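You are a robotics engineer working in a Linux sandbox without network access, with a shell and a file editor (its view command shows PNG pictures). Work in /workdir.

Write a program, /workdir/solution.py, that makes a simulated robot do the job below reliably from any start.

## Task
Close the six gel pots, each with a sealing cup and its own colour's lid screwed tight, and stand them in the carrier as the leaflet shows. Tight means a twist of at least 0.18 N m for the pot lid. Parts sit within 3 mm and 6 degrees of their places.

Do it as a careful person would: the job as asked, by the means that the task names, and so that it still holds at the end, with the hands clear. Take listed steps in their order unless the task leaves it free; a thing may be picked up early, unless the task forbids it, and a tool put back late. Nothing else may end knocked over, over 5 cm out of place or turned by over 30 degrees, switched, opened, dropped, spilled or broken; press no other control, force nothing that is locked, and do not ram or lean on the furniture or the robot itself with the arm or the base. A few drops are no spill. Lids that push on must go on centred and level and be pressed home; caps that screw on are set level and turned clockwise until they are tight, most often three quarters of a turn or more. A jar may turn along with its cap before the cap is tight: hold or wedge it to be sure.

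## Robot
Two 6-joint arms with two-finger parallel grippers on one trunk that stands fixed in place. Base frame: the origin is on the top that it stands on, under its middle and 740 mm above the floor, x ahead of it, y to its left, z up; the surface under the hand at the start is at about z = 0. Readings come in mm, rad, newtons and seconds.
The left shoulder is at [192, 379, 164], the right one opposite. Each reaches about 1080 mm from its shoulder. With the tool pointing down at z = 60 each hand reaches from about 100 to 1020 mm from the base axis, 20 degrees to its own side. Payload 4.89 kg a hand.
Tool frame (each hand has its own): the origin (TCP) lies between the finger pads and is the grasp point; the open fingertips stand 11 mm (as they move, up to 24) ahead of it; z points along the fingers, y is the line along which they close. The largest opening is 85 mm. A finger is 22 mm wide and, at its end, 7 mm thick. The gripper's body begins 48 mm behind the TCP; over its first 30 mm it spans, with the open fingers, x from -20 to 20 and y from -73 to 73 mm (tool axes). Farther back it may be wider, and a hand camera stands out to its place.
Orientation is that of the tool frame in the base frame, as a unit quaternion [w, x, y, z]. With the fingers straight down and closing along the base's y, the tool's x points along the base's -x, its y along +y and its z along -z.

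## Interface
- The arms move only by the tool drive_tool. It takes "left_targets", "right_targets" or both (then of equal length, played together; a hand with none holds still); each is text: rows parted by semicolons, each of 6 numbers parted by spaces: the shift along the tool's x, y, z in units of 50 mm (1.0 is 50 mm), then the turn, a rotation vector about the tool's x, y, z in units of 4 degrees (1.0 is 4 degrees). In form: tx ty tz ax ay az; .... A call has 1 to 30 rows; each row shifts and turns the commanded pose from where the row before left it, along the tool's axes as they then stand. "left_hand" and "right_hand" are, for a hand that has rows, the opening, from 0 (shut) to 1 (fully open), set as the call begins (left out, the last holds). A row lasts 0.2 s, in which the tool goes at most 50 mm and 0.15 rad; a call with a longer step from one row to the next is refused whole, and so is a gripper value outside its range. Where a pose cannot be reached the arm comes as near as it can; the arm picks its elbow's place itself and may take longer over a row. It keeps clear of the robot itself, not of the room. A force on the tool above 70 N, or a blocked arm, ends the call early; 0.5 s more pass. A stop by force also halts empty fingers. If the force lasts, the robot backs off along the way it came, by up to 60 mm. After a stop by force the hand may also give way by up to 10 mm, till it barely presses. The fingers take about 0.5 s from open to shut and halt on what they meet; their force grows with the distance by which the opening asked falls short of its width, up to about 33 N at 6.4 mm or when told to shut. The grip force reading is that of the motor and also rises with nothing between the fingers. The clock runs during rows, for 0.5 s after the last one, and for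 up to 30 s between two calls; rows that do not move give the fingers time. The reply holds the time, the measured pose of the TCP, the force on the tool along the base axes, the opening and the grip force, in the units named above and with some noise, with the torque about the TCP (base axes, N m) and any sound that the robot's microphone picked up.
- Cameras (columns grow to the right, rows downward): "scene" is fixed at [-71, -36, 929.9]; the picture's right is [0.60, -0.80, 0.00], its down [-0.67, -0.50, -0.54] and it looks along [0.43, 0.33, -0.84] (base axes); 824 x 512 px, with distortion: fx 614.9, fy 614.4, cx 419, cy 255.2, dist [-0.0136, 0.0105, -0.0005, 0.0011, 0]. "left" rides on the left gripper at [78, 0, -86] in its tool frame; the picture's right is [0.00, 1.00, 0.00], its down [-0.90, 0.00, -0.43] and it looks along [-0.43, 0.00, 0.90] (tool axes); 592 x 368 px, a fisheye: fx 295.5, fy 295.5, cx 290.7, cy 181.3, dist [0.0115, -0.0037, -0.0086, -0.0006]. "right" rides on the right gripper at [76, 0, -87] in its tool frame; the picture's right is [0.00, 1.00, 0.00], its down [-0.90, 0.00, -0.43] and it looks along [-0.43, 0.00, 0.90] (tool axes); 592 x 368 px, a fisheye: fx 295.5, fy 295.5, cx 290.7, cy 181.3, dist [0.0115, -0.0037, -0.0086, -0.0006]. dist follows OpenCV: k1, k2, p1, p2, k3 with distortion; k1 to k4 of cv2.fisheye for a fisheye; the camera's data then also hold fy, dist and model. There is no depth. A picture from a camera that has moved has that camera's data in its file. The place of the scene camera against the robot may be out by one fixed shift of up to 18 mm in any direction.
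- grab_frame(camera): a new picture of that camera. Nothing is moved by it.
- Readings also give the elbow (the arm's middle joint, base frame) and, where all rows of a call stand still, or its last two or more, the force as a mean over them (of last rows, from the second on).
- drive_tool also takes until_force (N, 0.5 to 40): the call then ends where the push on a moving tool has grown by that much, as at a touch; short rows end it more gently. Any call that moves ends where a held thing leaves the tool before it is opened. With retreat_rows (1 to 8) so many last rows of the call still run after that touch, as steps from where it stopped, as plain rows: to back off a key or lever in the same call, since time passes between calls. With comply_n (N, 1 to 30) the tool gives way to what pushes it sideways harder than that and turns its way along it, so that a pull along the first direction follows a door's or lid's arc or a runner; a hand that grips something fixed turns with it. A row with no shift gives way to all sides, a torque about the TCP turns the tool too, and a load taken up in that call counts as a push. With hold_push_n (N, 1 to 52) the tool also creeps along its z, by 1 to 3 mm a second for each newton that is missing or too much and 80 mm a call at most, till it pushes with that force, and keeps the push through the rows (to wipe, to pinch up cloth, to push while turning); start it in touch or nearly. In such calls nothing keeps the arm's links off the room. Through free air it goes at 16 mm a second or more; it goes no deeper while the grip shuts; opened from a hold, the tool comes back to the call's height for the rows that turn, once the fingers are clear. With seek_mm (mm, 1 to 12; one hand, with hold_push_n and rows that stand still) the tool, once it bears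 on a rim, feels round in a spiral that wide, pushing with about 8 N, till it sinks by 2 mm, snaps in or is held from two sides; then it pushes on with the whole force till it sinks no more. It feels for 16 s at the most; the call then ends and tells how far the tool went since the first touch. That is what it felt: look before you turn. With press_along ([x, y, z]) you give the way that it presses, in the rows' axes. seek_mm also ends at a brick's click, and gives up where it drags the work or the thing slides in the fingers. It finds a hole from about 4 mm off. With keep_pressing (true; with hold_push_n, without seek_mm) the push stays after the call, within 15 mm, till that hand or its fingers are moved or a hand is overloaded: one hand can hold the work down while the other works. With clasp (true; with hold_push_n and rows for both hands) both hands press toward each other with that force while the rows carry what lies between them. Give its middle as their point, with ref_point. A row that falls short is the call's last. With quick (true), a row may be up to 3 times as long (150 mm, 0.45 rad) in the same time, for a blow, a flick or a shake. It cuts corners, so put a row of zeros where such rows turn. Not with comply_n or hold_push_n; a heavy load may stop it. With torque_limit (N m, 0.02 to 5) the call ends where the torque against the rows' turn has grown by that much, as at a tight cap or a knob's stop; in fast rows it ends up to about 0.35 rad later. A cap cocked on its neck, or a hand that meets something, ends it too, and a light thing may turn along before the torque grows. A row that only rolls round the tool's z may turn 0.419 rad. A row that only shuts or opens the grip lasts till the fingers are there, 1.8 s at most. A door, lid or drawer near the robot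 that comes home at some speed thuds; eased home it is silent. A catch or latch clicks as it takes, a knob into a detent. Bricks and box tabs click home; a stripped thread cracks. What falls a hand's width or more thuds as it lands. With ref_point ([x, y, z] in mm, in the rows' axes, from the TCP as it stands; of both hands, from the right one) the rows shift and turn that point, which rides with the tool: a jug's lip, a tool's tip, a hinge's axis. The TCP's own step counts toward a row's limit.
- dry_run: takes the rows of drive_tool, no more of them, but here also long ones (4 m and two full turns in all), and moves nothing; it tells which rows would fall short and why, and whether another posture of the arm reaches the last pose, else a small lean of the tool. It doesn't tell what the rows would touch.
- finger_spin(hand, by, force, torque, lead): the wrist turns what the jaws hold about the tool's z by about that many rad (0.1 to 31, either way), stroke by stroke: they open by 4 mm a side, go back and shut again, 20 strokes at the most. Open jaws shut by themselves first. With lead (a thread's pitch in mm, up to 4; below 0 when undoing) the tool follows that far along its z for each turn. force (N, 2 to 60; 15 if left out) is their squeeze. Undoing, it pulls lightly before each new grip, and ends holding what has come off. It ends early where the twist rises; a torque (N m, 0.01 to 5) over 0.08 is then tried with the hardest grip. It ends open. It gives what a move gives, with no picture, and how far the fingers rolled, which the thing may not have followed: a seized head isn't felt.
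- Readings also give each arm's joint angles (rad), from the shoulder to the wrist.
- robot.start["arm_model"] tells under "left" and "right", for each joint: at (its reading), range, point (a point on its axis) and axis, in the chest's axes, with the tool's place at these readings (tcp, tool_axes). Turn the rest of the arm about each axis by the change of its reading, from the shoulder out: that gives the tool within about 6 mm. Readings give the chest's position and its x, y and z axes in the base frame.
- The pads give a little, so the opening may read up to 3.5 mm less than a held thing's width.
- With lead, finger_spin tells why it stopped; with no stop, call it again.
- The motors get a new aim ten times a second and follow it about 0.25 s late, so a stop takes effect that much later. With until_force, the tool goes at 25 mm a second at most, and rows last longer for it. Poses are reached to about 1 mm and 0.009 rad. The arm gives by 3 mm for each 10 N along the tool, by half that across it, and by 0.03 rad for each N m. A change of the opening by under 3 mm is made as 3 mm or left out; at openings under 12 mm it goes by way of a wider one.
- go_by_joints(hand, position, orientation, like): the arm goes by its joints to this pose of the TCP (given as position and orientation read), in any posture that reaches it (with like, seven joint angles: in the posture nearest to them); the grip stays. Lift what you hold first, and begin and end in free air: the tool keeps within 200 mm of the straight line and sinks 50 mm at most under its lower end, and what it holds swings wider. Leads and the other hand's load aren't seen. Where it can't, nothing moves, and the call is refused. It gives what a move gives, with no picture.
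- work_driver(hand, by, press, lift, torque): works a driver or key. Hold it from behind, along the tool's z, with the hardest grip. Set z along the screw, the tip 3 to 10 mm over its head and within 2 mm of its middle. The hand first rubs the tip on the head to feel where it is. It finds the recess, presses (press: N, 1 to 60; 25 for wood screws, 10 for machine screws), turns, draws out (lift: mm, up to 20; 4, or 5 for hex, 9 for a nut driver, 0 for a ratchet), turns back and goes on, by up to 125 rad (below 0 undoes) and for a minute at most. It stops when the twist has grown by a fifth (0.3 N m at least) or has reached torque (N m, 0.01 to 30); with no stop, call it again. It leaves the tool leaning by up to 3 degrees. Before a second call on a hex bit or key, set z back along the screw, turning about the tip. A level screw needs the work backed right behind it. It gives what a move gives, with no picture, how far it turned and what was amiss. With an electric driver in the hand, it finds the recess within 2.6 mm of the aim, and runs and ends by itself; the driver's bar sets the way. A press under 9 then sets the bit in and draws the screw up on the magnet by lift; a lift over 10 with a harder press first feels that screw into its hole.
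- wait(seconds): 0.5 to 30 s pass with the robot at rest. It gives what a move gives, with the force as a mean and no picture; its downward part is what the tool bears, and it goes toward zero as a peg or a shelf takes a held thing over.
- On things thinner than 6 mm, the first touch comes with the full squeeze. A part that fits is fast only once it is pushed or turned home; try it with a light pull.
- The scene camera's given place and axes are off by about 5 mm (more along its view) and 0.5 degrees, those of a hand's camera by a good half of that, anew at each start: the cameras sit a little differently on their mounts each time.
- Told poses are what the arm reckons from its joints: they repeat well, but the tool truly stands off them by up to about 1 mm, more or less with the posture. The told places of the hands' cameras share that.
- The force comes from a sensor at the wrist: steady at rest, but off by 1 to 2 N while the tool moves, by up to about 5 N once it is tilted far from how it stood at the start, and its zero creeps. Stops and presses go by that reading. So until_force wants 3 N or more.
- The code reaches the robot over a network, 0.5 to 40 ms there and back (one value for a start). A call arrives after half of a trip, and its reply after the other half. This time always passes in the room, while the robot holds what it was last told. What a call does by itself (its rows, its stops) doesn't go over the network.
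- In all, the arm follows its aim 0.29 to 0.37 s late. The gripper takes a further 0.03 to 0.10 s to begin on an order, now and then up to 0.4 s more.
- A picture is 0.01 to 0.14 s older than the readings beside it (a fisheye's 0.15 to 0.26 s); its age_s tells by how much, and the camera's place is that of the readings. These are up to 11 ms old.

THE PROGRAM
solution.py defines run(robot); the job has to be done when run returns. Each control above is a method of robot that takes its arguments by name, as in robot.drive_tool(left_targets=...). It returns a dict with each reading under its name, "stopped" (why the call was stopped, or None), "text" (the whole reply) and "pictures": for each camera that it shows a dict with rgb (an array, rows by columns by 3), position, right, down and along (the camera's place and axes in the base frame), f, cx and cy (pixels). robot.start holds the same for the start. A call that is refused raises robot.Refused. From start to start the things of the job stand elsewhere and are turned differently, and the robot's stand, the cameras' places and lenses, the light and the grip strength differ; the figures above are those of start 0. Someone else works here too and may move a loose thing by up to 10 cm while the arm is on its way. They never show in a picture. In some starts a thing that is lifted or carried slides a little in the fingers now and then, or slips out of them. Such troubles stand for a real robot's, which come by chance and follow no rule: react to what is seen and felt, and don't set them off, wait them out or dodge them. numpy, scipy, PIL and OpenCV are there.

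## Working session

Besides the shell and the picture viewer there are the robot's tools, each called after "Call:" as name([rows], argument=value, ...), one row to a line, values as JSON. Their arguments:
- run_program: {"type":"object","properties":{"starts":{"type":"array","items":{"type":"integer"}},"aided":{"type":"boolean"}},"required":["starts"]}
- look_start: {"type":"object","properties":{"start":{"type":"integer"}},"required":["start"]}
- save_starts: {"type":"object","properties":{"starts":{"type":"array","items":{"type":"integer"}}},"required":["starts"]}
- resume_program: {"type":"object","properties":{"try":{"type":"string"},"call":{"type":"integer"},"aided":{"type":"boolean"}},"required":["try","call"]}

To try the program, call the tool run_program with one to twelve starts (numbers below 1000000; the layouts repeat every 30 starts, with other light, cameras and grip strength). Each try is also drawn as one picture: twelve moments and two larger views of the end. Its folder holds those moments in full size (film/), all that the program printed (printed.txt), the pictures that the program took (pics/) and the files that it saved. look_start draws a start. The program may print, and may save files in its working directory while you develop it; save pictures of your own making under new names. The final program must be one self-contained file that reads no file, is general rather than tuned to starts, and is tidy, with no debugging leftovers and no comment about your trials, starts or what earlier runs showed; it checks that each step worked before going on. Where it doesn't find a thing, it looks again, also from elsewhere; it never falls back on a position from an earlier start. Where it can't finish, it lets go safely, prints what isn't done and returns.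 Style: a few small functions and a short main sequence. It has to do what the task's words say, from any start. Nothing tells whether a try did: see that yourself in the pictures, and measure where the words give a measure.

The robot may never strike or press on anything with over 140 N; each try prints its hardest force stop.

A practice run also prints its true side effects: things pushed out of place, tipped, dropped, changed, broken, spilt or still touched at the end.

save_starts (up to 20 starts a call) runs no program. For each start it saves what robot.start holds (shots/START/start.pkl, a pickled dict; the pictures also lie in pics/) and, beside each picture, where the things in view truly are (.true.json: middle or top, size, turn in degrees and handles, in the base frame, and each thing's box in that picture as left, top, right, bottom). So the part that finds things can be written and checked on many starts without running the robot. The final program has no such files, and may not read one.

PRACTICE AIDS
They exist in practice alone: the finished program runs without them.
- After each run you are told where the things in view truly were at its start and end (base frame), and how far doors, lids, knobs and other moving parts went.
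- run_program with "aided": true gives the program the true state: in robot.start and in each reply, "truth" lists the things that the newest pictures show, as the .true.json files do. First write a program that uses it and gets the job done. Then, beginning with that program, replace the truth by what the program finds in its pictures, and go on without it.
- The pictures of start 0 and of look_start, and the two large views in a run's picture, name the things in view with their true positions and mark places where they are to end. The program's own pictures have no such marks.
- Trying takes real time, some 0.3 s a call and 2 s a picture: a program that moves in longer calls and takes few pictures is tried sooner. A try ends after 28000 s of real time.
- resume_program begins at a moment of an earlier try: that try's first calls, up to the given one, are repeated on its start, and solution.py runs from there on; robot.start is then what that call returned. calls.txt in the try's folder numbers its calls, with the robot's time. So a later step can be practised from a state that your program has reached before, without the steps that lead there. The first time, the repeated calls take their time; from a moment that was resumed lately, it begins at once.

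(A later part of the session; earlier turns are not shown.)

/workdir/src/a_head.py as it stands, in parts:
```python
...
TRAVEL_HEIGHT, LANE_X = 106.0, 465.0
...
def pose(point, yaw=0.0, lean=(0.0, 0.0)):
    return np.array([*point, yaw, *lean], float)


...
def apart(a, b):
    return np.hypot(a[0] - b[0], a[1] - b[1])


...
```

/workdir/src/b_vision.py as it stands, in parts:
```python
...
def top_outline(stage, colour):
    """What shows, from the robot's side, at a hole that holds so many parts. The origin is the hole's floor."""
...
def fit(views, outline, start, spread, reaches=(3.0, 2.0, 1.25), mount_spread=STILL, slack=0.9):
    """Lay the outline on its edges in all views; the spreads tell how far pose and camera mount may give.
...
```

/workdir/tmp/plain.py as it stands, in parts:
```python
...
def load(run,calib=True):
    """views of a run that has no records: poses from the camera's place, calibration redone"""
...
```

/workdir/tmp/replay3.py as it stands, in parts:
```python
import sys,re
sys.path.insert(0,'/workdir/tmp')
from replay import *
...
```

Call:
run_program(starts=[510,511,512,513,514,515,516,517,518,519,520,521])

```text
start 510: the program ran to its end; ended at 1158 s after 718 calls; force stops 0; side effects: none; picture: runs/033_start510/film.png
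truly, at the start (base frame, mm): peach gel pot middle [475.0, 536.0, 26.0], turned -27.0 degrees; sealing cup middle [226.0, 482.0, 12.0], turned 17.0 degrees; peach gel pot middle [375.0, 550.0, 26.0], turned -90.0 degrees; sealing cup middle [285.0, 7.0, 12.0], turned -4.0 degrees; lime gel pot middle [493.0, 616.0, 26.0], turned 161.0 degrees; sealing cup middle [220.0, 566.0, 12.0], turned -21.0 degrees; lime gel pot middle [375.0, 480.0, 26.0], turned -115.0 degrees; sealing cup middle [292.0, -75.0, 9.0], turned -87.0 degrees; plum gel pot middle [539.0, 727.0, 18.0], turned 133.0 degrees; sealing cup middle [256.0, 645.0, 12.0], turned -155.0 degrees; plum gel pot middle [375.0, 620.0, 26.0], turned -65.0 degrees; sealing cup middle [206.0, 44.0, 12.0], turned -175.0 degrees; pot lid middle [450.0, 50.0, 15.0], turned -90.0 degrees; pot lid middle [375.0, -20.0, 15.0], turned -90.0 degrees; pot lid middle [489.0, 129.0, 15.0], turned -51.0 degrees; pot lid middle [375.0, 50.0, 15.0], turned -90.0 degrees
truly, at the end (base frame, mm): peach gel pot middle [338.0, 379.0, 32.0], turned -22.0 degrees; peach gel pot middle [416.0, 379.0, 32.0], turned -45.0 degrees; lime gel pot middle [338.0, 301.0, 32.0], turned 166.0 degrees; lime gel pot middle [415.0, 300.0, 32.0], turned -69.0 degrees; plum gel pot middle [337.0, 222.0, 32.0], turned 129.0 degrees; plum gel pot middle [415.0, 223.0, 32.0], turned -61.0 degrees; pot lid middle [416.0, 379.0, 48.0], turned 178.0 degrees; pot lid middle [338.0, 379.0, 48.0], turned 178.0 degrees; pot lid middle [415.0, 300.0, 48.0], turned -143.0 degrees; pot lid middle [338.0, 301.0, 48.0], turned -134.0 degrees; pot lid middle [337.0, 222.0, 48.0], turned -126.0 degrees; pot lid middle [415.0, 223.0, 48.0], turned -137.0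 degrees; pot carrier middle [369.0, 301.0, 16.0], turned -90.0 degrees; body gel board middle [360.0, 300.0, 4.0], turned -90.0 degrees; leaflet middle [642.0, 312.0, 133.0], turned -89.0 degrees

start 511: the program ran to its end; ended at 1097 s after 699 calls; force stops 0; side effects: none; picture: runs/033_start511/film.png
truly, at the start (base frame, mm): peach gel pot middle [450.0, 480.0, 26.0], turned -115.0 degrees; sealing cup middle [212.0, 603.0, 12.0], turned -78.0 degrees; peach gel pot middle [375.0, 550.0, 26.0], turned -90.0 degrees; sealing cup middle [208.0, 28.0, 12.0], turned -92.0 degrees; lime gel pot middle [504.0, 700.0, 18.0], turned -42.0 degrees; sealing cup middle [284.0, 548.0, 12.0], turned 136.0 degrees; lime gel pot middle [375.0, 480.0, 26.0], turned -115.0 degrees; sealing cup middle [277.0, 90.0, 12.0], turned -89.0 degrees; plum gel pot middle [469.0, 594.0, 26.0], turned -165.0 degrees; sealing cup middle [216.0, 506.0, 12.0], turned -88.0 degrees; plum gel pot middle [375.0, 620.0, 26.0], turned -65.0 degrees; sealing cup middle [229.0, -41.0, 12.0], turned -50.0 degrees; pot lid middle [450.0, 50.0, 15.0], turned -90.0 degrees; pot lid middle [375.0, -20.0, 15.0], turned -90.0 degrees; pot lid middle [450.0, 120.0, 15.0], turned -90.0 degrees; pot lid middle [375.0, 50.0, 15.0], turned -90.0 degrees
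truly, at the end (base frame, mm): peach gel pot middle [417.0, 378.0, 32.0], turned -117.0 degrees; peach gel pot middle [337.0, 379.0, 32.0], turned -43.0 degrees; lime gel pot middle [339.0, 300.0, 32.0], turned -44.0 degrees; lime gel pot middle [416.0, 300.0, 32.0], turned -64.0 degrees; plum gel pot middle [416.0, 222.0, 32.0], turned -166.0 degrees; plum gel pot middle [338.0, 222.0, 32.0], turned -65.0 degrees; pot lid middle [417.0, 378.0, 48.0], turned 177.0 degrees; pot lid middle [337.0, 379.0, 48.0], turned 179.0 degrees; pot lid middle [416.0, 300.0, 48.0], turned -133.0 degrees; pot lid middle [339.0, 300.0, 48.0], turned -140.0 degrees; pot lid middle [338.0, 222.0, 48.0], turned -32.0 degrees; pot lid middle [416.0, 222.0, 48.0], turned -141.0 degrees; pot carrier middle [370.0, 301.0, 16.0], turned -90.0 degrees; body gel board middle [360.0, 300.0, 4.0], turned -90.0 degrees; leaflet middle [637.0, 284.0, 133.0], turned -90.0 degrees

start 512: the program ran to its end; ended at 1184 s after 731 calls; force stops 0; side effects: none; picture: runs/033_start512/film.png
truly, at the start (base frame, mm): peach gel pot middle [450.0, 480.0, 26.0], turned -115.0 degrees; sealing cup middle [212.0, 546.0, 12.0], turned -8.0 degrees; peach gel pot middle [375.0, 550.0, 26.0], turned -90.0 degrees; sealing cup middle [203.0, 82.0, 12.0], turned 72.0 degrees; lime gel pot middle [505.0, 605.0, 26.0], turned -48.0 degrees; sealing cup middle [296.0, 556.0, 12.0], turned 95.0 degrees; lime gel pot middle [375.0, 480.0, 26.0], turned -115.0 degrees; sealing cup middle [298.0, 69.0, 12.0], turned -90.0 degrees; plum gel pot middle [460.0, 735.0, 18.0], turned -107.0 degrees; sealing cup middle [275.0, 641.0, 12.0], turned -60.0 degrees; plum gel pot middle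 [375.0, 620.0, 26.0], turned -65.0 degrees; sealing cup middle [215.0, -46.0, 12.0], turned -45.0 degrees; pot lid middle [443.0, -67.0, 13.0], turned -136.0 degrees; pot lid middle [298.0, -78.0, 11.0], turned -84.0 degrees; pot lid middle [483.0, 129.0, 15.0], turned -163.0 degrees; pot lid middle [375.0, 50.0, 15.0], turned -90.0 degrees
truly, at the end (base frame, mm): peach gel pot middle [417.0, 378.0, 32.0], turned -115.0 degrees; peach gel pot middle [339.0, 379.0, 32.0], turned -48.0 degrees; lime gel pot middle [417.0, 300.0, 32.0], turned -38.0 degrees; lime gel pot middle [339.0, 302.0, 32.0], turned -114.0 degrees; plum gel pot middle [338.0, 223.0, 32.0], turned -104.0 degrees; plum gel pot middle [416.0, 223.0, 32.0], turned -56.0 degrees; pot lid middle [417.0, 378.0, 48.0], turned 130.0 degrees; pot lid middle [339.0, 379.0, 48.0], turned 180.0 degrees; pot lid middle [417.0, 300.0, 48.0], turned 112.0 degrees; pot lid middle [339.0, 302.0, 48.0], turned 176.0 degrees; pot lid middle [338.0, 223.0, 48.0], turned 92.0 degrees; pot lid middle [416.0, 223.0, 48.0], turned -136.0 degrees; pot carrier middle [370.0, 301.0, 16.0], turned -91.0 degrees; body gel board middle [361.0, 300.0, 4.0], turned -90.0 degrees; leaflet middle [646.0, 313.0, 133.0], turned -89.0 degrees

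start 513: the program ran to its end; ended at 1146 s after 722 calls; force stops 0; side effects: none; picture: runs/033_start513/film.png
truly, at the start (base frame, mm): peach gel pot middle [490.0, 475.0, 26.0], turned 70.0 degrees; sealing cup middle [242.0, 445.0, 12.0], turned 0.0 degrees; peach gel pot middle [375.0, 550.0, 26.0], turned -90.0 degrees; sealing cup middle [221.0, 77.0, 12.0], turned -55.0 degrees; lime gel pot middle [391.0, 727.0, 18.0], turned 10.0 degrees; sealing cup middle [269.0, 668.0, 10.0], turned -35.0 degrees; lime gel pot middle [375.0, 480.0, 26.0], turned -115.0 degrees; sealing cup middle [230.0, 159.0, 12.0], turned 83.0 degrees; plum gel pot middle [450.0, 550.0, 26.0], turned -90.0 degrees; sealing cup middle [231.0, 565.0, 12.0], turned -73.0 degrees; plum gel pot middle [375.0, 620.0, 26.0], turned -65.0 degrees; sealing cup middle [238.0, -7.0, 12.0], turned -96.0 degrees; pot lid middle [450.0, 50.0, 15.0], turned -90.0 degrees; pot lid middle [375.0, -20.0, 15.0], turned -90.0 degrees; pot lid middle [455.0, 131.0, 15.0], turned 76.0 degrees; pot lid middle [375.0, 50.0, 15.0], turned -90.0 degrees
truly, at the end (base frame, mm): peach gel pot middle [416.0, 379.0, 32.0], turned 76.0 degrees; peach gel pot middle [337.0, 379.0, 32.0], turned -48.0 degrees; lime gel pot middle [338.0, 301.0, 32.0], turned 6.0 degrees; lime gel pot middle [415.0, 300.0, 32.0], turned -72.0 degrees; plum gel pot middle [414.0, 222.0, 32.0], turned -97.0 degrees; plum gel pot middle [336.0, 222.0, 32.0], turned -70.0 degrees; pot lid middle [416.0, 379.0, 48.0], turned -177.0 degrees; pot lid middle [337.0, 379.0, 48.0], turned 174.0 degrees; pot lid middle [415.0, 300.0, 48.0], turned 10.0 degrees; pot lid middle [338.0, 301.0, 48.0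], turned -142.0 degrees; pot lid middle [336.0, 222.0, 48.0], turned -119.0 degrees; pot lid middle [414.0, 222.0, 48.0], turned -145.0 degrees; pot carrier middle [369.0, 301.0, 16.0], turned -90.0 degrees; body gel board middle [360.0, 300.0, 4.0], turned -90.0 degrees; leaflet middle [639.0, 292.0, 133.0], turned -90.0 degrees

start 514: the program ran to its end; ended at 1104 s after 722 calls; force stops 0; side effects: none; picture: runs/033_start514/film.png
truly, at the start (base frame, mm): peach gel pot middle [599.0, 538.0, 18.0], turned -36.0 degrees; sealing cup middle [298.0, 465.0, 12.0], turned -90.0 degrees; peach gel pot middle [375.0, 550.0, 26.0], turned -90.0 degrees; sealing cup middle [205.0, 136.0, 12.0], turned -17.0 degrees; lime gel pot middle [443.0, 752.0, 18.0], turned 99.0 degrees; sealing cup middle [280.0, 612.0, 12.0], turned 3.0 degrees; lime gel pot middle [375.0, 480.0, 26.0], turned -115.0 degrees; sealing cup middle [285.0, 123.0, 12.0], turned -157.0 degrees; plum gel pot middle [459.0, 558.0, 26.0], turned 50.0 degrees; sealing cup middle [212.0, 574.0, 12.0], turned -5.0 degrees; plum gel pot middle [375.0, 620.0, 26.0], turned -65.0 degrees; sealing cup middle [211.0, 37.0, 12.0], turned 18.0 degrees; pot lid middle [451.0, 31.0, 15.0], turned 2.0 degrees; pot lid middle [292.0, -79.0, 11.0], turned 121.0 degrees; pot lid middle [450.0, 120.0, 15.0], turned -90.0 degrees; pot lid middle [375.0, 50.0, 15.0], turned -90.0 degrees
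truly, at the end (base frame, mm): peach gel pot middle [340.0, 379.0, 32.0], turned 20.0 degrees; peach gel pot middle [417.0, 379.0, 32.0], turned -47.0 degrees; lime gel pot middle [340.0, 300.0, 32.0], turned 102.0 degrees; lime gel pot middle [417.0, 300.0, 32.0], turned -72.0 degrees; plum gel pot middle [418.0, 223.0, 32.0], turned 49.0 degrees; plum gel pot middle [340.0, 222.0, 32.0], turned -58.0 degrees; pot lid middle [417.0, 379.0, 48.0], turned -94.0 degrees; pot lid middle [340.0, 379.0, 48.0], turned 34.0 degrees; pot lid middle [417.0, 300.0, 48.0], turned 174.0 degrees; pot lid middle [340.0, 300.0, 48.0], turned 179.0 degrees; pot lid middle [340.0, 222.0, 48.0], turned -179.0 degrees; pot lid middle [418.0, 223.0, 48.0], turned -140.0 degrees; pot carrier middle [371.0, 300.0, 16.0], turned -90.0 degrees; body gel board middle [360.0, 300.0, 4.0], turned -90.0 degrees; leaflet middle [642.0, 264.0, 133.0], turned -92.0 degrees

start 515: the program ran to its end; ended at 1125 s after 738 calls; force stops 0; side effects: none; picture: runs/033_start515/film.png
truly, at the start (base frame, mm): peach gel pot middle [499.0, 423.0, 26.0], turned -92.0 degrees; sealing cup middle [197.0, 484.0, 11.0], turned -125.0 degrees; peach gel pot middle [375.0, 550.0, 26.0], turned -90.0 degrees; sealing cup middle [225.0, 102.0, 12.0], turned 128.0 degrees; lime gel pot middle [540.0, 620.0, 22.0], turned 164.0 degrees; sealing cup middle [211.0, 562.0, 12.0], turned 155.0 degrees; lime gel pot middle [375.0, 480.0, 26.0], turned -115.0 degrees; sealing cup middle [305.0, 118.0, 12.0], turned -29.0 degrees; plum gel pot middle [486.0, 737.0, 18.0], turned 65.0 degrees; sealing cup middle [274.0, 638.0, 12.0], turned -127.0 degrees; plum gel pot middle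 [375.0, 620.0, 26.0], turned -65.0 degrees; sealing cup middle [267.0, -31.0, 12.0], turned -10.0 degrees; pot lid middle [531.0, 28.0, 12.0], turned -107.0 degrees; pot lid middle [347.0, -65.0, 13.0], turned -118.0 degrees; pot lid middle [450.0, 120.0, 15.0], turned -90.0 degrees; pot lid middle [375.0, 50.0, 15.0], turned -90.0 degrees
truly, at the end (base frame, mm): peach gel pot middle [417.0, 379.0, 32.0], turned -91.0 degrees; peach gel pot middle [339.0, 380.0, 32.0], turned -38.0 degrees; lime gel pot middle [339.0, 301.0, 32.0], turned 162.0 degrees; lime gel pot middle [417.0, 302.0, 32.0], turned -71.0 degrees; plum gel pot middle [340.0, 222.0, 32.0], turned 63.0 degrees; plum gel pot middle [417.0, 223.0, 32.0], turned -66.0 degrees; pot lid middle [417.0, 379.0, 48.0], turned 159.0 degrees; pot lid middle [339.0, 380.0, 48.0], turned 146.0 degrees; pot lid middle [417.0, 302.0, 48.0], turned 175.0 degrees; pot lid middle [339.0, 301.0, 48.0], turned 173.0 degrees; pot lid middle [340.0, 222.0, 48.0], turned -153.0 degrees; pot lid middle [417.0, 223.0, 48.0], turned -145.0 degrees; pot carrier middle [371.0, 301.0, 16.0], turned -90.0 degrees; body gel board middle [360.0, 300.0, 4.0], turned -90.0 degrees; leaflet middle [642.0, 298.0, 133.0], turned -89.0 degrees

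start 516: the program ran to its end; ended at 1076 s after 700 calls; force stops 0; side effects: none; picture: runs/033_start516/film.png
truly, at the start (base frame, mm): peach gel pot middle [450.0, 480.0, 26.0], turned -115.0 degrees; sealing cup middle [286.0, 665.0, 11.0], turned -44.0 degrees; peach gel pot middle [375.0, 550.0, 26.0], turned -90.0 degrees; sealing cup middle [270.0, -43.0, 12.0], turned 66.0 degrees; lime gel pot middle [450.0, 620.0, 26.0], turned -65.0 degrees; sealing cup middle [298.0, 531.0, 12.0], turned -90.0 degrees; lime gel pot middle [375.0, 480.0, 26.0], turned -115.0 degrees; sealing cup middle [265.0, 67.0, 12.0], turned 92.0 degrees; plum gel pot middle [557.0, 645.0, 18.0], turned 110.0 degrees; sealing cup middle [216.0, 538.0, 12.0], turned 74.0 degrees; plum gel pot middle [375.0, 620.0, 26.0], turned -65.0 degrees; sealing cup middle [204.0, 161.0, 12.0], turned 141.0 degrees; pot lid middle [450.0, 50.0, 15.0], turned -90.0 degrees; pot lid middle [375.0, -20.0, 15.0], turned -90.0 degrees; pot lid middle [450.0, 120.0, 15.0], turned -90.0 degrees; pot lid middle [375.0, 50.0, 15.0], turned -90.0 degrees
truly, at the end (base frame, mm): peach gel pot middle [416.0, 379.0, 32.0], turned -118.0 degrees; peach gel pot middle [339.0, 379.0, 32.0], turned -44.0 degrees; lime gel pot middle [339.0, 301.0, 32.0], turned -63.0 degrees; lime gel pot middle [416.0, 299.0, 32.0], turned -67.0 degrees; plum gel pot middle [339.0, 221.0, 32.0], turned 108.0 degrees; plum gel pot middle [417.0, 221.0, 32.0], turned -66.0 degrees; pot lid middle [416.0, 379.0, 48.0], turned 175.0 degrees; pot lid middle [339.0, 379.0, 48.0], turned 176.0 degrees; pot lid middle [416.0, 299.0, 48.0], turned -136.0 degrees; pot lid middle [339.0, 301.0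, 48.0], turned -137.0 degrees; pot lid middle [339.0, 221.0, 48.0], turned -81.0 degrees; pot lid middle [417.0, 221.0, 48.0], turned -141.0 degrees; pot carrier middle [371.0, 300.0, 16.0], turned -90.0 degrees; body gel board middle [360.0, 300.0, 4.0], turned -90.0 degrees; leaflet middle [636.0, 297.0, 133.0], turned -91.0 degrees

start 517: the program ran to its end; ended at 1066 s after 700 calls; force stops 0; side effects: none; picture: runs/033_start517/film.png
truly, at the start (base frame, mm): peach gel pot middle [450.0, 480.0, 26.0], turned -115.0 degrees; sealing cup middle [298.0, 465.0, 12.0], turned -90.0 degrees; peach gel pot middle [375.0, 550.0, 26.0], turned -90.0 degrees; sealing cup middle [211.0, -46.0, 12.0], turned -124.0 degrees; lime gel pot middle [531.0, 700.0, 18.0], turned 145.0 degrees; sealing cup middle [203.0, 488.0, 12.0], turned -124.0 degrees; lime gel pot middle [375.0, 480.0, 26.0], turned -115.0 degrees; sealing cup middle [298.0, 69.0, 12.0], turned -90.0 degrees; plum gel pot middle [476.0, 602.0, 26.0], turned -15.0 degrees; sealing cup middle [279.0, 568.0, 12.0], turned 56.0 degrees; plum gel pot middle [375.0, 620.0, 26.0], turned -65.0 degrees; sealing cup middle [221.0, 101.0, 12.0], turned -61.0 degrees; pot lid middle [450.0, 50.0, 15.0], turned -90.0 degrees; pot lid middle [383.0, -50.0, 15.0], turned 89.0 degrees; pot lid middle [450.0, 120.0, 15.0], turned -90.0 degrees; pot lid middle [375.0, 50.0, 15.0], turned -90.0 degrees
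truly, at the end (base frame, mm): peach gel pot middle [417.0, 380.0, 32.0], turned -111.0 degrees; peach gel pot middle [340.0, 380.0, 32.0], turned -47.0 degrees; lime gel pot middle [339.0, 301.0, 32.0], turned 147.0 degrees; lime gel pot middle [417.0, 302.0, 32.0], turned -69.0 degrees; plum gel pot middle [338.0, 223.0, 32.0], turned -19.0 degrees; plum gel pot middle [416.0, 224.0, 32.0], turned -65.0 degrees; pot lid middle [417.0, 380.0, 48.0], turned -179.0 degrees; pot lid middle [340.0, 380.0, 48.0], turned -8.0 degrees; pot lid middle [417.0, 302.0, 48.0], turned -138.0 degrees; pot lid middle [339.0, 301.0, 48.0], turned 178.0 degrees; pot lid middle [338.0, 223.0, 48.0], turned 172.0 degrees; pot lid middle [416.0, 224.0, 48.0], turned -139.0 degrees; pot carrier middle [370.0, 301.0, 16.0], turned -90.0 degrees; body gel board middle [360.0, 300.0, 4.0], turned -90.0 degrees; leaflet middle [635.0, 300.0, 133.0], turned -90.0 degrees

start 518: the program ran to its end; ended at 1153 s after 713 calls; force stops 0; side effects: none; picture: runs/033_start518/film.png
truly, at the start (base frame, mm): peach gel pot middle [532.0, 574.0, 24.0], turned -20.0 degrees; sealing cup middle [207.0, 573.0, 12.0], turned -155.0 degrees; peach gel pot middle [375.0, 550.0, 26.0], turned -90.0 degrees; sealing cup middle [212.0, 39.0, 12.0], turned 73.0 degrees; lime gel pot middle [437.0, 749.0, 18.0], turned 144.0 degrees; sealing cup middle [249.0, 652.0, 12.0], turned -136.0 degrees; lime gel pot middle [375.0, 480.0, 26.0], turned -115.0 degrees; sealing cup middle [205.0, 108.0, 12.0], turned -79.0 degrees; plum gel pot middle [470.0, 486.0, 26.0], turned 90.0 degrees; sealing cup middle [206.0, 456.0, 12.0], turned -85.0 degrees; plum gel pot middle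 [375.0, 620.0, 26.0], turned -65.0 degrees; sealing cup middle [298.0, 3.0, 12.0], turned -90.0 degrees; pot lid middle [472.0, 51.0, 15.0], turned 79.0 degrees; pot lid middle [268.0, -77.0, 11.0], turned 85.0 degrees; pot lid middle [450.0, 120.0, 15.0], turned -90.0 degrees; pot lid middle [375.0, 50.0, 15.0], turned -90.0 degrees
truly, at the end (base frame, mm): peach gel pot middle [338.0, 378.0, 32.0], turned -20.0 degrees; peach gel pot middle [415.0, 378.0, 32.0], turned -42.0 degrees; lime gel pot middle [339.0, 298.0, 32.0], turned 148.0 degrees; lime gel pot middle [417.0, 298.0, 32.0], turned -75.0 degrees; plum gel pot middle [416.0, 220.0, 32.0], turned 94.0 degrees; plum gel pot middle [339.0, 221.0, 32.0], turned -66.0 degrees; pot lid middle [415.0, 378.0, 48.0], turned -11.0 degrees; pot lid middle [338.0, 378.0, 48.0], turned -9.0 degrees; pot lid middle [417.0, 298.0, 48.0], turned -166.0 degrees; pot lid middle [339.0, 298.0, 48.0], turned 179.0 degrees; pot lid middle [339.0, 221.0, 48.0], turned -164.0 degrees; pot lid middle [416.0, 220.0, 48.0], turned -136.0 degrees; pot carrier middle [370.0, 299.0, 16.0], turned -90.0 degrees; body gel board middle [360.0, 300.0, 4.0], turned -90.0 degrees; leaflet middle [643.0, 309.0, 133.0], turned -91.0 degrees

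start 519: the program ran to its end; ended at 1208 s after 762 calls; force stops 0; side effects: none; picture: runs/033_start519/film.png
truly, at the start (base frame, mm): peach gel pot middle [537.0, 558.0, 23.0], turned -32.0 degrees; sealing cup middle [225.0, 591.0, 12.0], turned 63.0 degrees; peach gel pot middle [375.0, 550.0, 26.0], turned -90.0 degrees; sealing cup middle [217.0, 103.0, 12.0], turned -164.0 degrees; lime gel pot middle [483.0, 640.0, 26.0], turned 22.0 degrees; sealing cup middle [252.0, 488.0, 12.0], turned -146.0 degrees; lime gel pot middle [375.0, 480.0, 26.0], turned -115.0 degrees; sealing cup middle [250.0, 24.0, 12.0], turned -93.0 degrees; plum gel pot middle [450.0, 550.0, 26.0], turned -90.0 degrees; sealing cup middle [298.0, 597.0, 12.0], turned -90.0 degrees; plum gel pot middle [375.0, 620.0, 26.0], turned -65.0 degrees; sealing cup middle [264.0, -63.0, 11.0], turned -158.0 degrees; pot lid middle [450.0, 50.0, 15.0], turned -90.0 degrees; pot lid middle [375.0, -20.0, 15.0], turned -90.0 degrees; pot lid middle [474.0, 123.0, 15.0], turned -7.0 degrees; pot lid middle [375.0, 50.0, 15.0], turned -90.0 degrees
truly, at the end (base frame, mm): peach gel pot middle [338.0, 378.0, 32.0], turned -33.0 degrees; peach gel pot middle [416.0, 377.0, 32.0], turned -42.0 degrees; lime gel pot middle [339.0, 299.0, 32.0], turned 29.0 degrees; lime gel pot middle [416.0, 298.0, 32.0], turned -74.0 degrees; plum gel pot middle [416.0, 220.0, 32.0], turned -95.0 degrees; plum gel pot middle [338.0, 220.0, 32.0], turned -65.0 degrees; pot lid middle [416.0, 377.0, 48.0], turned 180.0 degrees; pot lid middle [338.0, 378.0, 48.0], turned 174.0 degrees; pot lid middle [416.0, 298.0, 48.0], turned -119.0 degrees; pot lid middle [339.0, 299.0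, 48.0], turned -133.0 degrees; pot lid middle [338.0, 220.0, 48.0], turned -151.0 degrees; pot lid middle [416.0, 220.0, 48.0], turned -142.0 degrees; pot carrier middle [370.0, 299.0, 16.0], turned -90.0 degrees; body gel board middle [360.0, 300.0, 4.0], turned -90.0 degrees; leaflet middle [635.0, 300.0, 133.0], turned -90.0 degrees

start 520: the program ran to its end; ended at 1118 s after 716 calls; force stops 0; side effects: none; picture: runs/033_start520/film.png
truly, at the start (base frame, mm): peach gel pot middle [531.0, 473.0, 24.0], turned -37.0 degrees; sealing cup middle [230.0, 398.0, 12.0], turned -163.0 degrees; peach gel pot middle [375.0, 450.0, 26.0], turned -90.0 degrees; sealing cup middle [225.0, -104.0, 12.0], turned -99.0 degrees; lime gel pot middle [453.0, 558.0, 26.0], turned -97.0 degrees; sealing cup middle [233.0, 546.0, 12.0], turned -99.0 degrees; lime gel pot middle [375.0, 380.0, 26.0], turned -115.0 degrees; sealing cup middle [215.0, 42.0, 12.0], turned 42.0 degrees; plum gel pot middle [450.0, 450.0, 26.0], turned -90.0 degrees; sealing cup middle [304.0, 401.0, 12.0], turned -84.0 degrees; plum gel pot middle [375.0, 520.0, 26.0], turned -65.0 degrees; sealing cup middle [299.0, 27.0, 12.0], turned -13.0 degrees; pot lid middle [450.0, -50.0, 15.0], turned -90.0 degrees; pot lid middle [193.0, -203.0, 7.0], turned -168.0 degrees; pot lid middle [480.0, 27.0, 15.0], turned 59.0 degrees; pot lid middle [375.0, -50.0, 15.0], turned -90.0 degrees
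truly, at the end (base frame, mm): peach gel pot middle [339.0, 280.0, 32.0], turned -38.0 degrees; peach gel pot middle [417.0, 278.0, 32.0], turned -48.0 degrees; lime gel pot middle [339.0, 201.0, 32.0], turned -97.0 degrees; lime gel pot middle [417.0, 201.0, 32.0], turned -60.0 degrees; plum gel pot middle [416.0, 122.0, 32.0], turned -87.0 degrees; plum gel pot middle [338.0, 124.0, 32.0], turned -67.0 degrees; pot lid middle [417.0, 278.0, 48.0], turned -180.0 degrees; pot lid middle [339.0, 280.0, 48.0], turned 97.0 degrees; pot lid middle [417.0, 201.0, 48.0], turned -27.0 degrees; pot lid middle [339.0, 201.0, 48.0], turned -176.0 degrees; pot lid middle [338.0, 124.0, 48.0], turned -134.0 degrees; pot lid middle [416.0, 122.0, 48.0], turned -142.0 degrees; pot carrier middle [370.0, 201.0, 16.0], turned -90.0 degrees; body gel board middle [360.0, 200.0, 4.0], turned -90.0 degrees; leaflet middle [643.0, 205.0, 133.0], turned -89.0 degrees

start 521: the program ran to its end; ended at 1161 s after 724 calls; force stops 0; side effects: none; picture: runs/033_start521/film.png
truly, at the start (base frame, mm): peach gel pot middle [490.0, 508.0, 26.0], turned 135.0 degrees; sealing cup middle [298.0, 465.0, 12.0], turned -90.0 degrees; peach gel pot middle [375.0, 550.0, 26.0], turned -90.0 degrees; sealing cup middle [298.0, 135.0, 12.0], turned -90.0 degrees; lime gel pot middle [536.0, 593.0, 23.0], turned 3.0 degrees; sealing cup middle [231.0, 472.0, 12.0], turned 30.0 degrees; lime gel pot middle [375.0, 480.0, 26.0], turned -115.0 degrees; sealing cup middle [202.0, 109.0, 12.0], turned 77.0 degrees; plum gel pot middle [464.0, 648.0, 26.0], turned -94.0 degrees; sealing cup middle [224.0, 578.0, 12.0], turned 84.0 degrees; plum gel pot middle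 [375.0, 620.0, 26.0], turned -65.0 degrees; sealing cup middle [277.0, 27.0, 12.0], turned 151.0 degrees; pot lid middle [484.0, 51.0, 15.0], turned -101.0 degrees; pot lid middle [375.0, -20.0, 15.0], turned -90.0 degrees; pot lid middle [450.0, 120.0, 15.0], turned -90.0 degrees; pot lid middle [292.0, -76.0, 12.0], turned 116.0 degrees
truly, at the end (base frame, mm): peach gel pot middle [417.0, 380.0, 32.0], turned 134.0 degrees; peach gel pot middle [339.0, 381.0, 32.0], turned -48.0 degrees; lime gel pot middle [339.0, 301.0, 32.0], turned 6.0 degrees; lime gel pot middle [417.0, 302.0, 32.0], turned -73.0 degrees; plum gel pot middle [338.0, 224.0, 32.0], turned -94.0 degrees; plum gel pot middle [415.0, 224.0, 32.0], turned -67.0 degrees; pot lid middle [417.0, 380.0, 48.0], turned 162.0 degrees; pot lid middle [339.0, 381.0, 48.0], turned 174.0 degrees; pot lid middle [417.0, 302.0, 48.0], turned -178.0 degrees; pot lid middle [339.0, 301.0, 48.0], turned 18.0 degrees; pot lid middle [338.0, 224.0, 48.0], turned 172.0 degrees; pot lid middle [415.0, 224.0, 48.0], turned 174.0 degrees; pot carrier middle [370.0, 302.0, 16.0], turned -90.0 degrees; body gel board middle [360.0, 300.0, 4.0], turned -90.0 degrees; leaflet middle [635.0, 300.0, 133.0], turned -90.0 degrees
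```

```bash
cd /workdir && cmp solution.py tmp/final_v5.py && echo same && ls runs/033_start510 runs/033_start510/film && for d in runs/033_*; do echo "$d printed: [$(cat $d/printed.txt 2>/dev/null)]"; done; echo; cat tmp/plain.py; echo; sed -n 1,12p runs/033_start510/calls.txt | cut -c1-260; tail -25 runs/033_start510/calls.txt | cut -c1-260
```

```text
same
runs/033_start510:
calls.txt
film
film.png
pics
printed.txt
solution.py

runs/033_start510/film:
00_0s.png
01_38s.png
02_90s.png
03_129s.png
04_183s.png
05_263s.png
06_411s.png
07_567s.png
08_701s.png
09_824s.png
10_1017s.png
11_1158s.png
runs/033_start510 printed: []
runs/033_start511 printed: []
runs/033_start512 printed: []
runs/033_start513 printed: []
runs/033_start514 printed: []
runs/033_start515 printed: []
runs/033_start516 printed: []
runs/033_start517 printed: []
runs/033_start518 printed: []
runs/033_start519 printed: []
runs/033_start520 printed: []
runs/033_start521 printed: []

import sys,glob,json,os
sys.path.insert(0,'/workdir')
from solution import *
np.set_printoptions(precision=2,suppress=True,linewidth=200)
def load(run,calib=True):
    """views of a run that has no records: poses from the camera's place, calibration redone"""
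    j=json.load(open(f'runs/{run}/pics/000_left.json')); A0=np.array([j[n] for n in ('right','down','along')],float)
    fs=sorted((f for f in glob.glob(f'runs/{run}/pics/*_left.json') if 'true' not in f),key=lambda f:int(os.path.basename(f).split('_')[0]))
    j=json.load(open(fs[1])); A0=np.array([j[n] for n in ('right','down','along')],float)
    T0=FINGERS_DOWN; rel=A0@T0; loc=np.array([77.,0,-86.5])
    cam=Camera(); out={}
    for f in fs[1:]:
        j=json.load(open(f)); j['rgb']=cv2.imread(f[:-4]+'png')[...,::-1].copy(); j['position']=np.array(j['position'])
        A=np.array([j[n] for n in ('right','down','along')],float); T=Rotation.from_matrix(np.linalg.inv(A)@rel).as_matrix()
        lean=lean_to(-T[:,2]); up=turn([*lean,0]).T@T@FINGERS_DOWN
        p=pose(j['position']-T@loc,np.arctan2(up[1,0],up[0,0]),lean)
        v=View(cam,j,p,85 if p[2]>120 else 60); v.pose=p; out[int(os.path.basename(f).split('_')[0])]=v
    vs=list(out.values()); grey=Plan(vs[:6],MAT_TOP).grey(); cam.gains=cam.gains*grey.mean()/grey
    car=find_carrier(vs[:6])
    car.pose,share=fit(vs[6:12],carrier_outline(car.colours),car.pose,(20,20,0,.2,0,0),(8,5,3,2,1.25),mount_spread=(4,4,6,.01,.01,.01))
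    return cam,out,car

1 6.7 s drive_tool
2 7.6 s drive_tool
3 9.0 s drive_tool
4 11.9 s drive_tool
5 11.9 s grab_frame
6 13.9 s drive_tool
7 14.0 s grab_frame
8 17.2 s drive_tool
9 17.2 s grab_frame
10 19.5 s drive_tool
11 19.5 s grab_frame
12 22.2 s drive_tool
694 1122.5 s drive_tool
695 1123.3 s drive_tool
696 1124.4 s drive_tool
697 1126.1 s drive_tool
698 1127.2 s drive_tool
699 1128.4 s drive_tool
700 1129.7 s drive_tool
701 1130.9 s drive_tool
702 1132.2 s drive_tool
703 1138.4 s drive_tool
704 1139.4 s drive_tool
705 1141.7 s drive_tool
706 1142.7 s drive_tool
707 1144.5 s drive_tool
708 1145.5 s drive_tool
709 1146.8 s drive_tool
710 1148.0 s drive_tool
711 1149.3 s drive_tool
712 1150.1 s drive_tool
713 1151.2 s drive_tool
714 1152.8 s drive_tool
715 1154.7 s drive_tool
716 1154.7 s grab_frame
717 1155.8 s drive_tool
718 1157.9 s drive_tool
```

View /workdir/runs/033_start519/film.png

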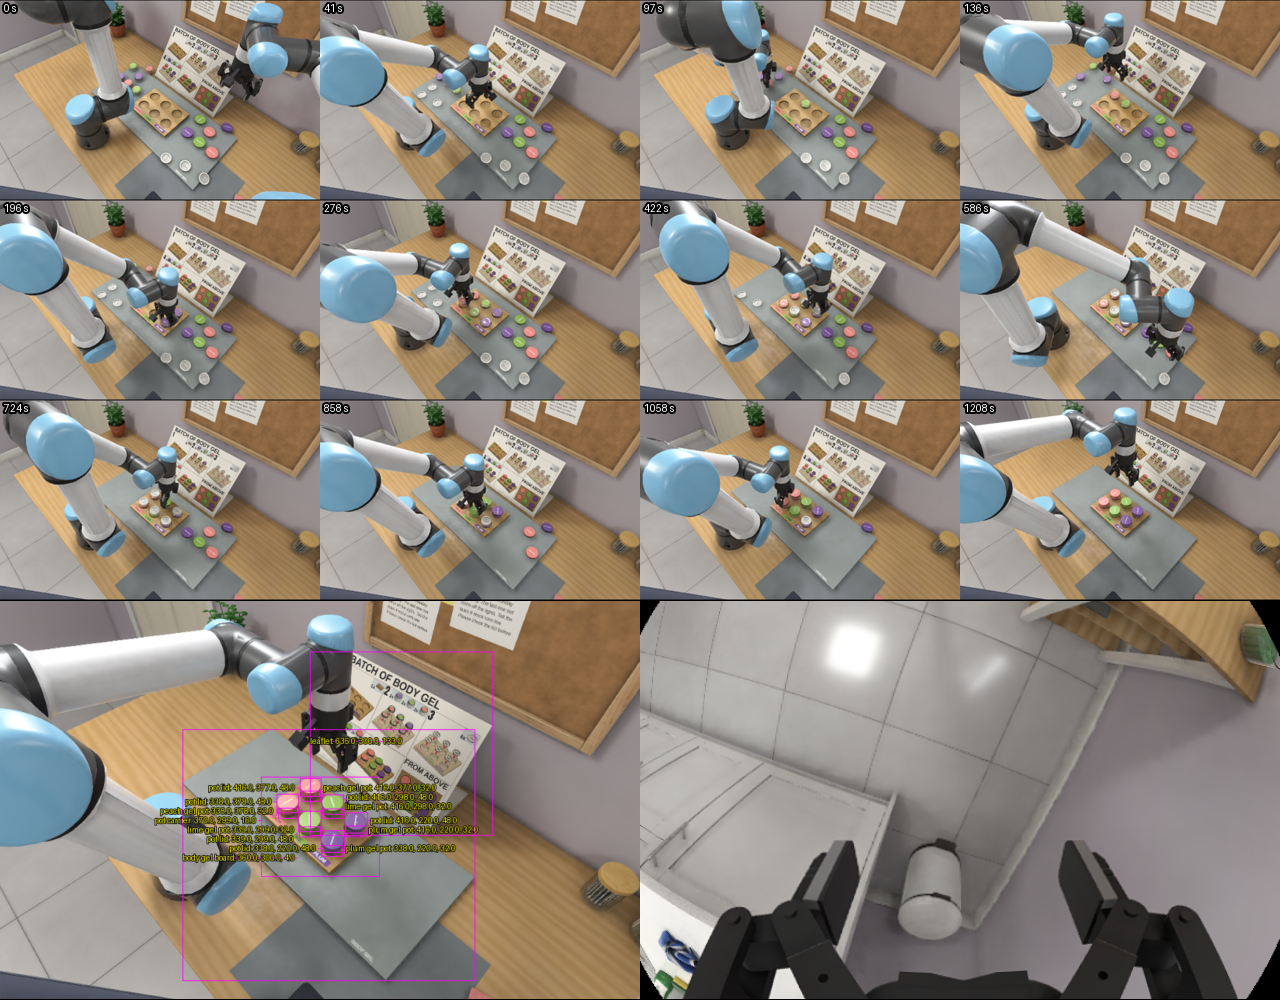

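```bash
cd /workdir && cat > tmp/review33.py <<'EOF'
import sys,glob,json,os
sys.path.insert(0,'/workdir'); sys.path.insert(0,'/workdir/tmp')
from plain import *
ends=[]
for d in sorted(glob.glob('runs/033_*')):
    run=os.path.basename(d)
    im=cv2.imread(sorted(glob.glob(d+'/film/*.png'))[-1])
    h,w=im.shape[:2]
    t=cv2.resize(im[int(.25*h):int(.85*h),int(.28*w):int(.78*w)],(400,300)); cv2.putText(t,run[-3:],(4,22),0,.8,(0,255,255),2); ends.append(t)
    cam,views,car=load(run)
    # views taken from over the carrier's holes, in order: what stands on top of that hole
    log={}
    for n,v in views.items():
        if abs(v.pose[2]-TRAVEL_HEIGHT)>3: continue
        for colour in car.colours:
            for row in (0,1):
                hole=car.hole(row,colour)
                if apart(v.pose,hole+(42,0,0))<9:
                    st='?'
                    for seen in (3,2,0,1):
                        m,s=fit([v],top_outline(seen,colour),pose(hole),(2.5,2.5,0,0,0,0),(4,3,2,1.25),slack=1.5)
                        if s>0.6 and apart(m,hole)<5: st=str(seen); break
                    log.setdefault(f'{colour}{row}',[]).append(st)
    print(run,len(views),'pictures',{k:''.join(v) for k,v in log.items()},flush=True)
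cv2.imwrite('tmp/ends33.png',np.vstack([np.hstack(ends[i:i+4]) for i in (0,4,8)]))
EOF
timeout 550 python tmp/review33.py
```

```text
033_start510 120 pictures {'lime0': '0112223', 'peach0': '0112223', 'peach1': '011223', 'plum0': '0112223', 'lime1': '0112223', 'plum1': '0112223'}
033_start511 117 pictures {'lime0': '0112223', 'peach0': '0112223', 'plum0': '0112223', 'peach1': '0112223', 'plum1': '0112223', 'lime1': '0112223'}
033_start512 126 pictures {'peach0': '0112223', 'peach1': '0112223', 'plum0': '0??2223', 'lime0': '?1?2223', 'plum1': '???12223', 'lime1': '???2123'}
033_start513 125 pictures {'lime0': '0112223', 'peach0': '0112223', 'peach1': '0112223', 'plum0': '0112223', 'plum1': '0112223', 'lime1': '0112223'}
033_start514 126 pictures {'lime0': '0112223', 'peach0': '0112223', 'plum0': '0112223', 'plum1': '0112223', 'peach1': '0112223', 'lime1': '0112223'}
033_start515 128 pictures {'peach0': '0112223', 'lime0': '0112223', 'peach1': '0112223', 'plum0': '0112223', 'plum1': '0112223', 'lime1': '0112223'}
033_start516 117 pictures {'lime0': '0112223', 'peach0': '0112223', 'peach1': '0112223', 'plum0': '0112223', 'lime1': '0112223', 'plum1': '0112223'}
033_start517 118 pictures {'lime0': '0112223', 'peach0': '0112223', 'peach1': '0112223', 'plum0': '0112223', 'plum1': '0112223', 'lime1': '0112223'}
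033_start518 120 pictures {'lime0': '0112223', 'plum0': '0112223', 'peach0': '0112223', 'plum1': '0112223', 'lime1': '0112223', 'peach1': '0112223'}
033_start519 134 pictures {'lime0': '0112223', 'peach0': '0112223', 'plum0': '0112223', 'plum1': '0112223', 'lime1': '0112223', 'peach1': '0112223'}
033_start520 120 pictures {'lime0': '0112223', 'peach0': '0112223', 'plum0': '0112223', 'lime1': '0112223', 'plum1': '0112223', 'peach1': '0112223'}
033_start521 123 pictures {'lime0': '0112223', 'peach0': '0112223', 'peach1': '0112223', 'plum0': '0112223', 'plum1': '0112223', 'lime1': '0112223'}
```

View /workdir/tmp/ends33.png

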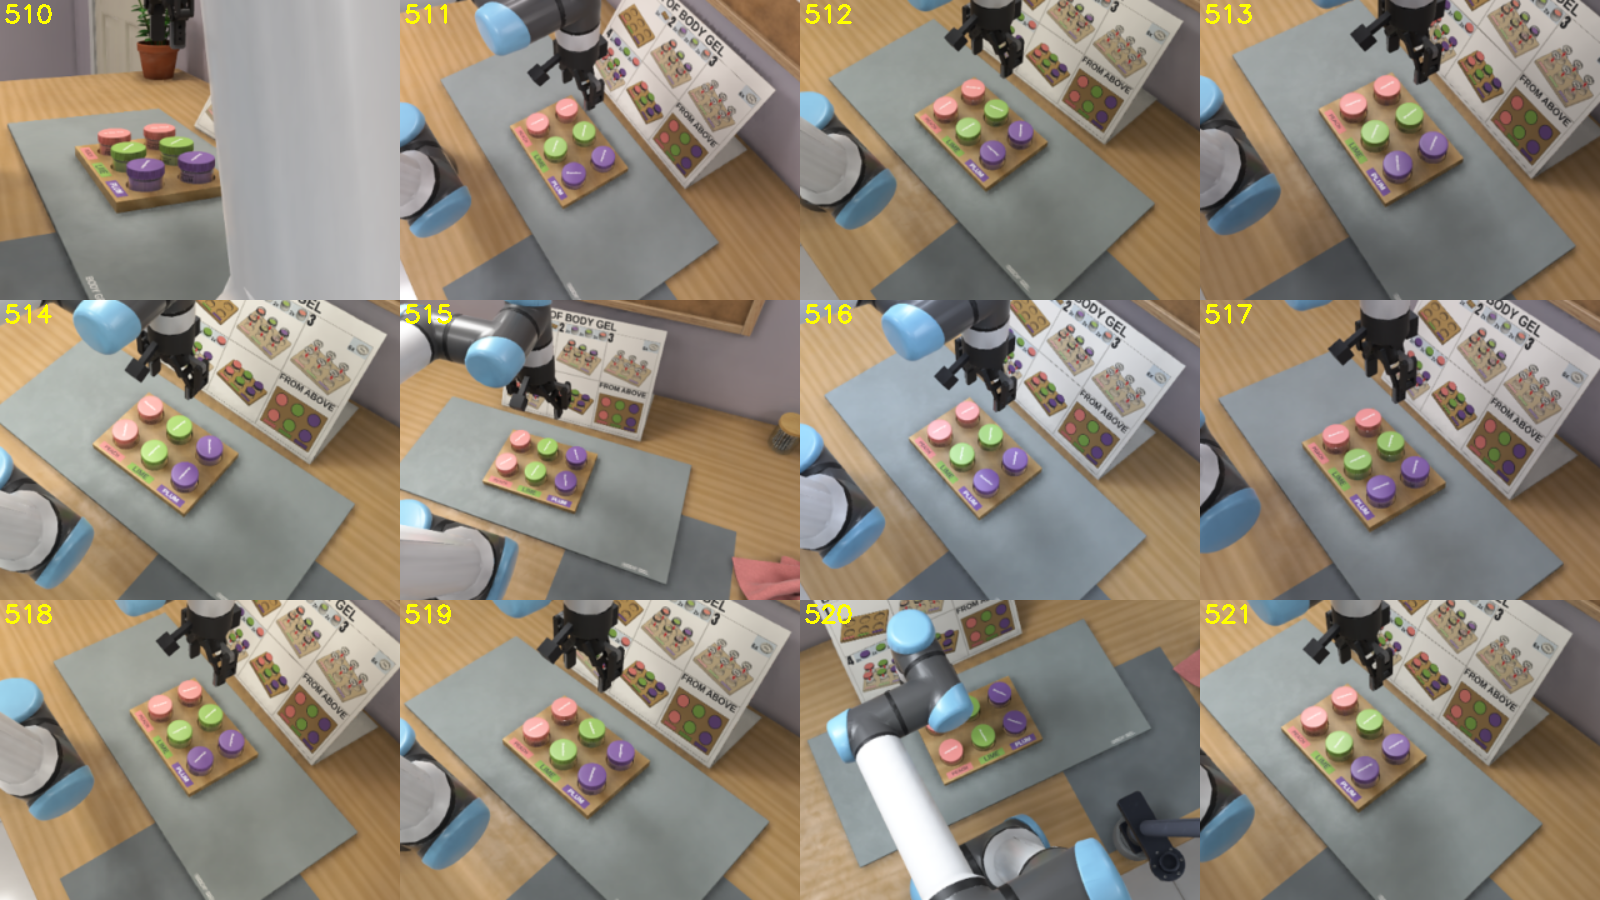

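```bash
cd /workdir && cat > tmp/seq33.py <<'EOF'
import sys,glob,json,os
sys.path.insert(0,'/workdir'); sys.path.insert(0,'/workdir/tmp')
from plain import *
# per run: sequence of picture poses; count low 'just above the part' looks (one per grasp attempt) and look-arounds
for d in sorted(glob.glob('runs/033_*')):
    run=os.path.basename(d)
    cam,views,car=load(run)
    seq=''
    for n,v in list(views.items())[12:]:
        z=v.pose[2]
        overhole=any(apart(v.pose,car.hole(r,c)+(42,0,0))<9 for r in (0,1) for c in car.colours) and abs(z-TRAVEL_HEIGHT)<3
        seq+='A' if z>250 else 'h' if overhole else 'v' if z>120 else 'g'
    print(run[-3:],'grasps',seq.count('g'),'surveys',seq.count('A')//6,seq.replace('AAAAAA',' A ').replace('hv','h v'))
cam,views,car=load('033_start512')
tiles=[]
for n,v in views.items():
    if any(apart(v.pose,car.hole(r,c)+(42,0,0))<9 for r in (0,1) for c in car.colours) and abs(v.pose[2]-TRAVEL_HEIGHT)<3:
        t=cv2.resize(v.picture['rgb'][:300,130:460,::-1],(220,200)); cv2.putText(t,str(n),(4,20),0,.7,(0,255,255),2); tiles.append(t)
while len(tiles)%8: tiles.append(tiles[0]*0)
cv2.imwrite('tmp/holes512.png',np.vstack([np.hstack(tiles[i:i+8]) for i in range(0,len(tiles),8)]))
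EOF
timeout 550 python tmp/seq33.py
```

```text
510 grasps 23 surveys 0 vvghh vvghh vvghh vvghh vvghh vvghh vvghhh vvghhh vvghhh vvgvvghhh vvgvvghhh vvgvvghhh vvghh vvghh vvghh vvghh vvggh vvgvvghh
511 grasps 21 surveys 0 vvghh vvghh vvghh vvghh vvghh vvghh vvghhh vvghhh vvghhh vvgvvghhh vvghhh vvgvvghhh vvghh vvghh vvghh vvghh vvghh vvgvvghh
512 grasps 23 surveys 0 vvgvvvvghh vvghh vvghh vvghh vvghh vvgvvghh vvghhh vvghhh vvghhh vvghhhh vvghhh vvgvvghhh vvghh vvghh vvghh vvghh vvgvvghh vvgvvghh
513 grasps 23 surveys 0 vvghh vvghh vvghh vvghh vvghh vvghh vvgvvvvgvvghhh vvghhh vvghhh vvgvvghhh vvgvvghhh vvgvvghhh vvghh vvghh vvghh vvghh vvghh vvghh
514 grasps 23 surveys 0 vvghh vvghh vvghh vvghh vvgvvgvvvghh vvghh vvghhh vvghhh vvghhh vvghhh vvgvvghhh vvgvvghhh vvghh vvghh vvghh vvghh vvghh vvgvvvvghh
515 grasps 24 surveys 0 vvghh vvghh vvghh vvghh vvghh vvgvvghh vvghhh vvghhh vvghhh vvghhh vvgvvghhh vvgvvghhh vvghh vvghh vvghh vvgvvgvvghh vvgvvghh vvvvghh
516 grasps 21 surveys 0 vvghh vvghh vvghh vvghh vvghh vvghh vvghhh vvghhh vvghhh vvghhh vvgvvghhh vvgvvghhh vvghh vvghh vvghh vvghh vvghh vvgvvghh
517 grasps 21 surveys 0 vvghh vvghh vvghh vvghh vvghh vvgvvvghh vvghhh vvghhh vvghhh vvgvvghhh vvghhh vvgvvghhh vvghh vvghh vvghh vvghh vvghh vvghh
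518 grasps 22 surveys 0 vvghh vvghh vvghh vvghh vvghh vvgvvghh vvghhh vvghhh vvghhh vvghhh vvgvvghhh vvgvvghhh vvghh vvghh vvghh vvghh vvghh vvgvvghh
519 grasps 25 surveys 0 vvghh vvghh vvgvvvvvghh vvghh vvghh vvgvvghh vvghhh vvgvvvvghhh vvghhh vvgvvghhh vvgvvghhh vvgvvghhh vvghh vvghh vvghh vvghh vvghh vvgvvghh
520 grasps 22 surveys 0 vvghh vvghh vvghh vvghh vvghh vvgvvghh vvghhh vvghhh vvghhh vvghhh vvgvvghhh vvgvvghhh vvghh vvghh vvghh vvghh vvghh vvgvvghh
521 grasps 23 surveys 0 vvghh vvghh vvghh vvghh vvghh vvgvvghh vvghhh vvghhh vvghhh vvgvvghhh vvgvvghhh vvgvvghhh vvghh vvghh vvghh vvghh vvghh vvgvvghh
```

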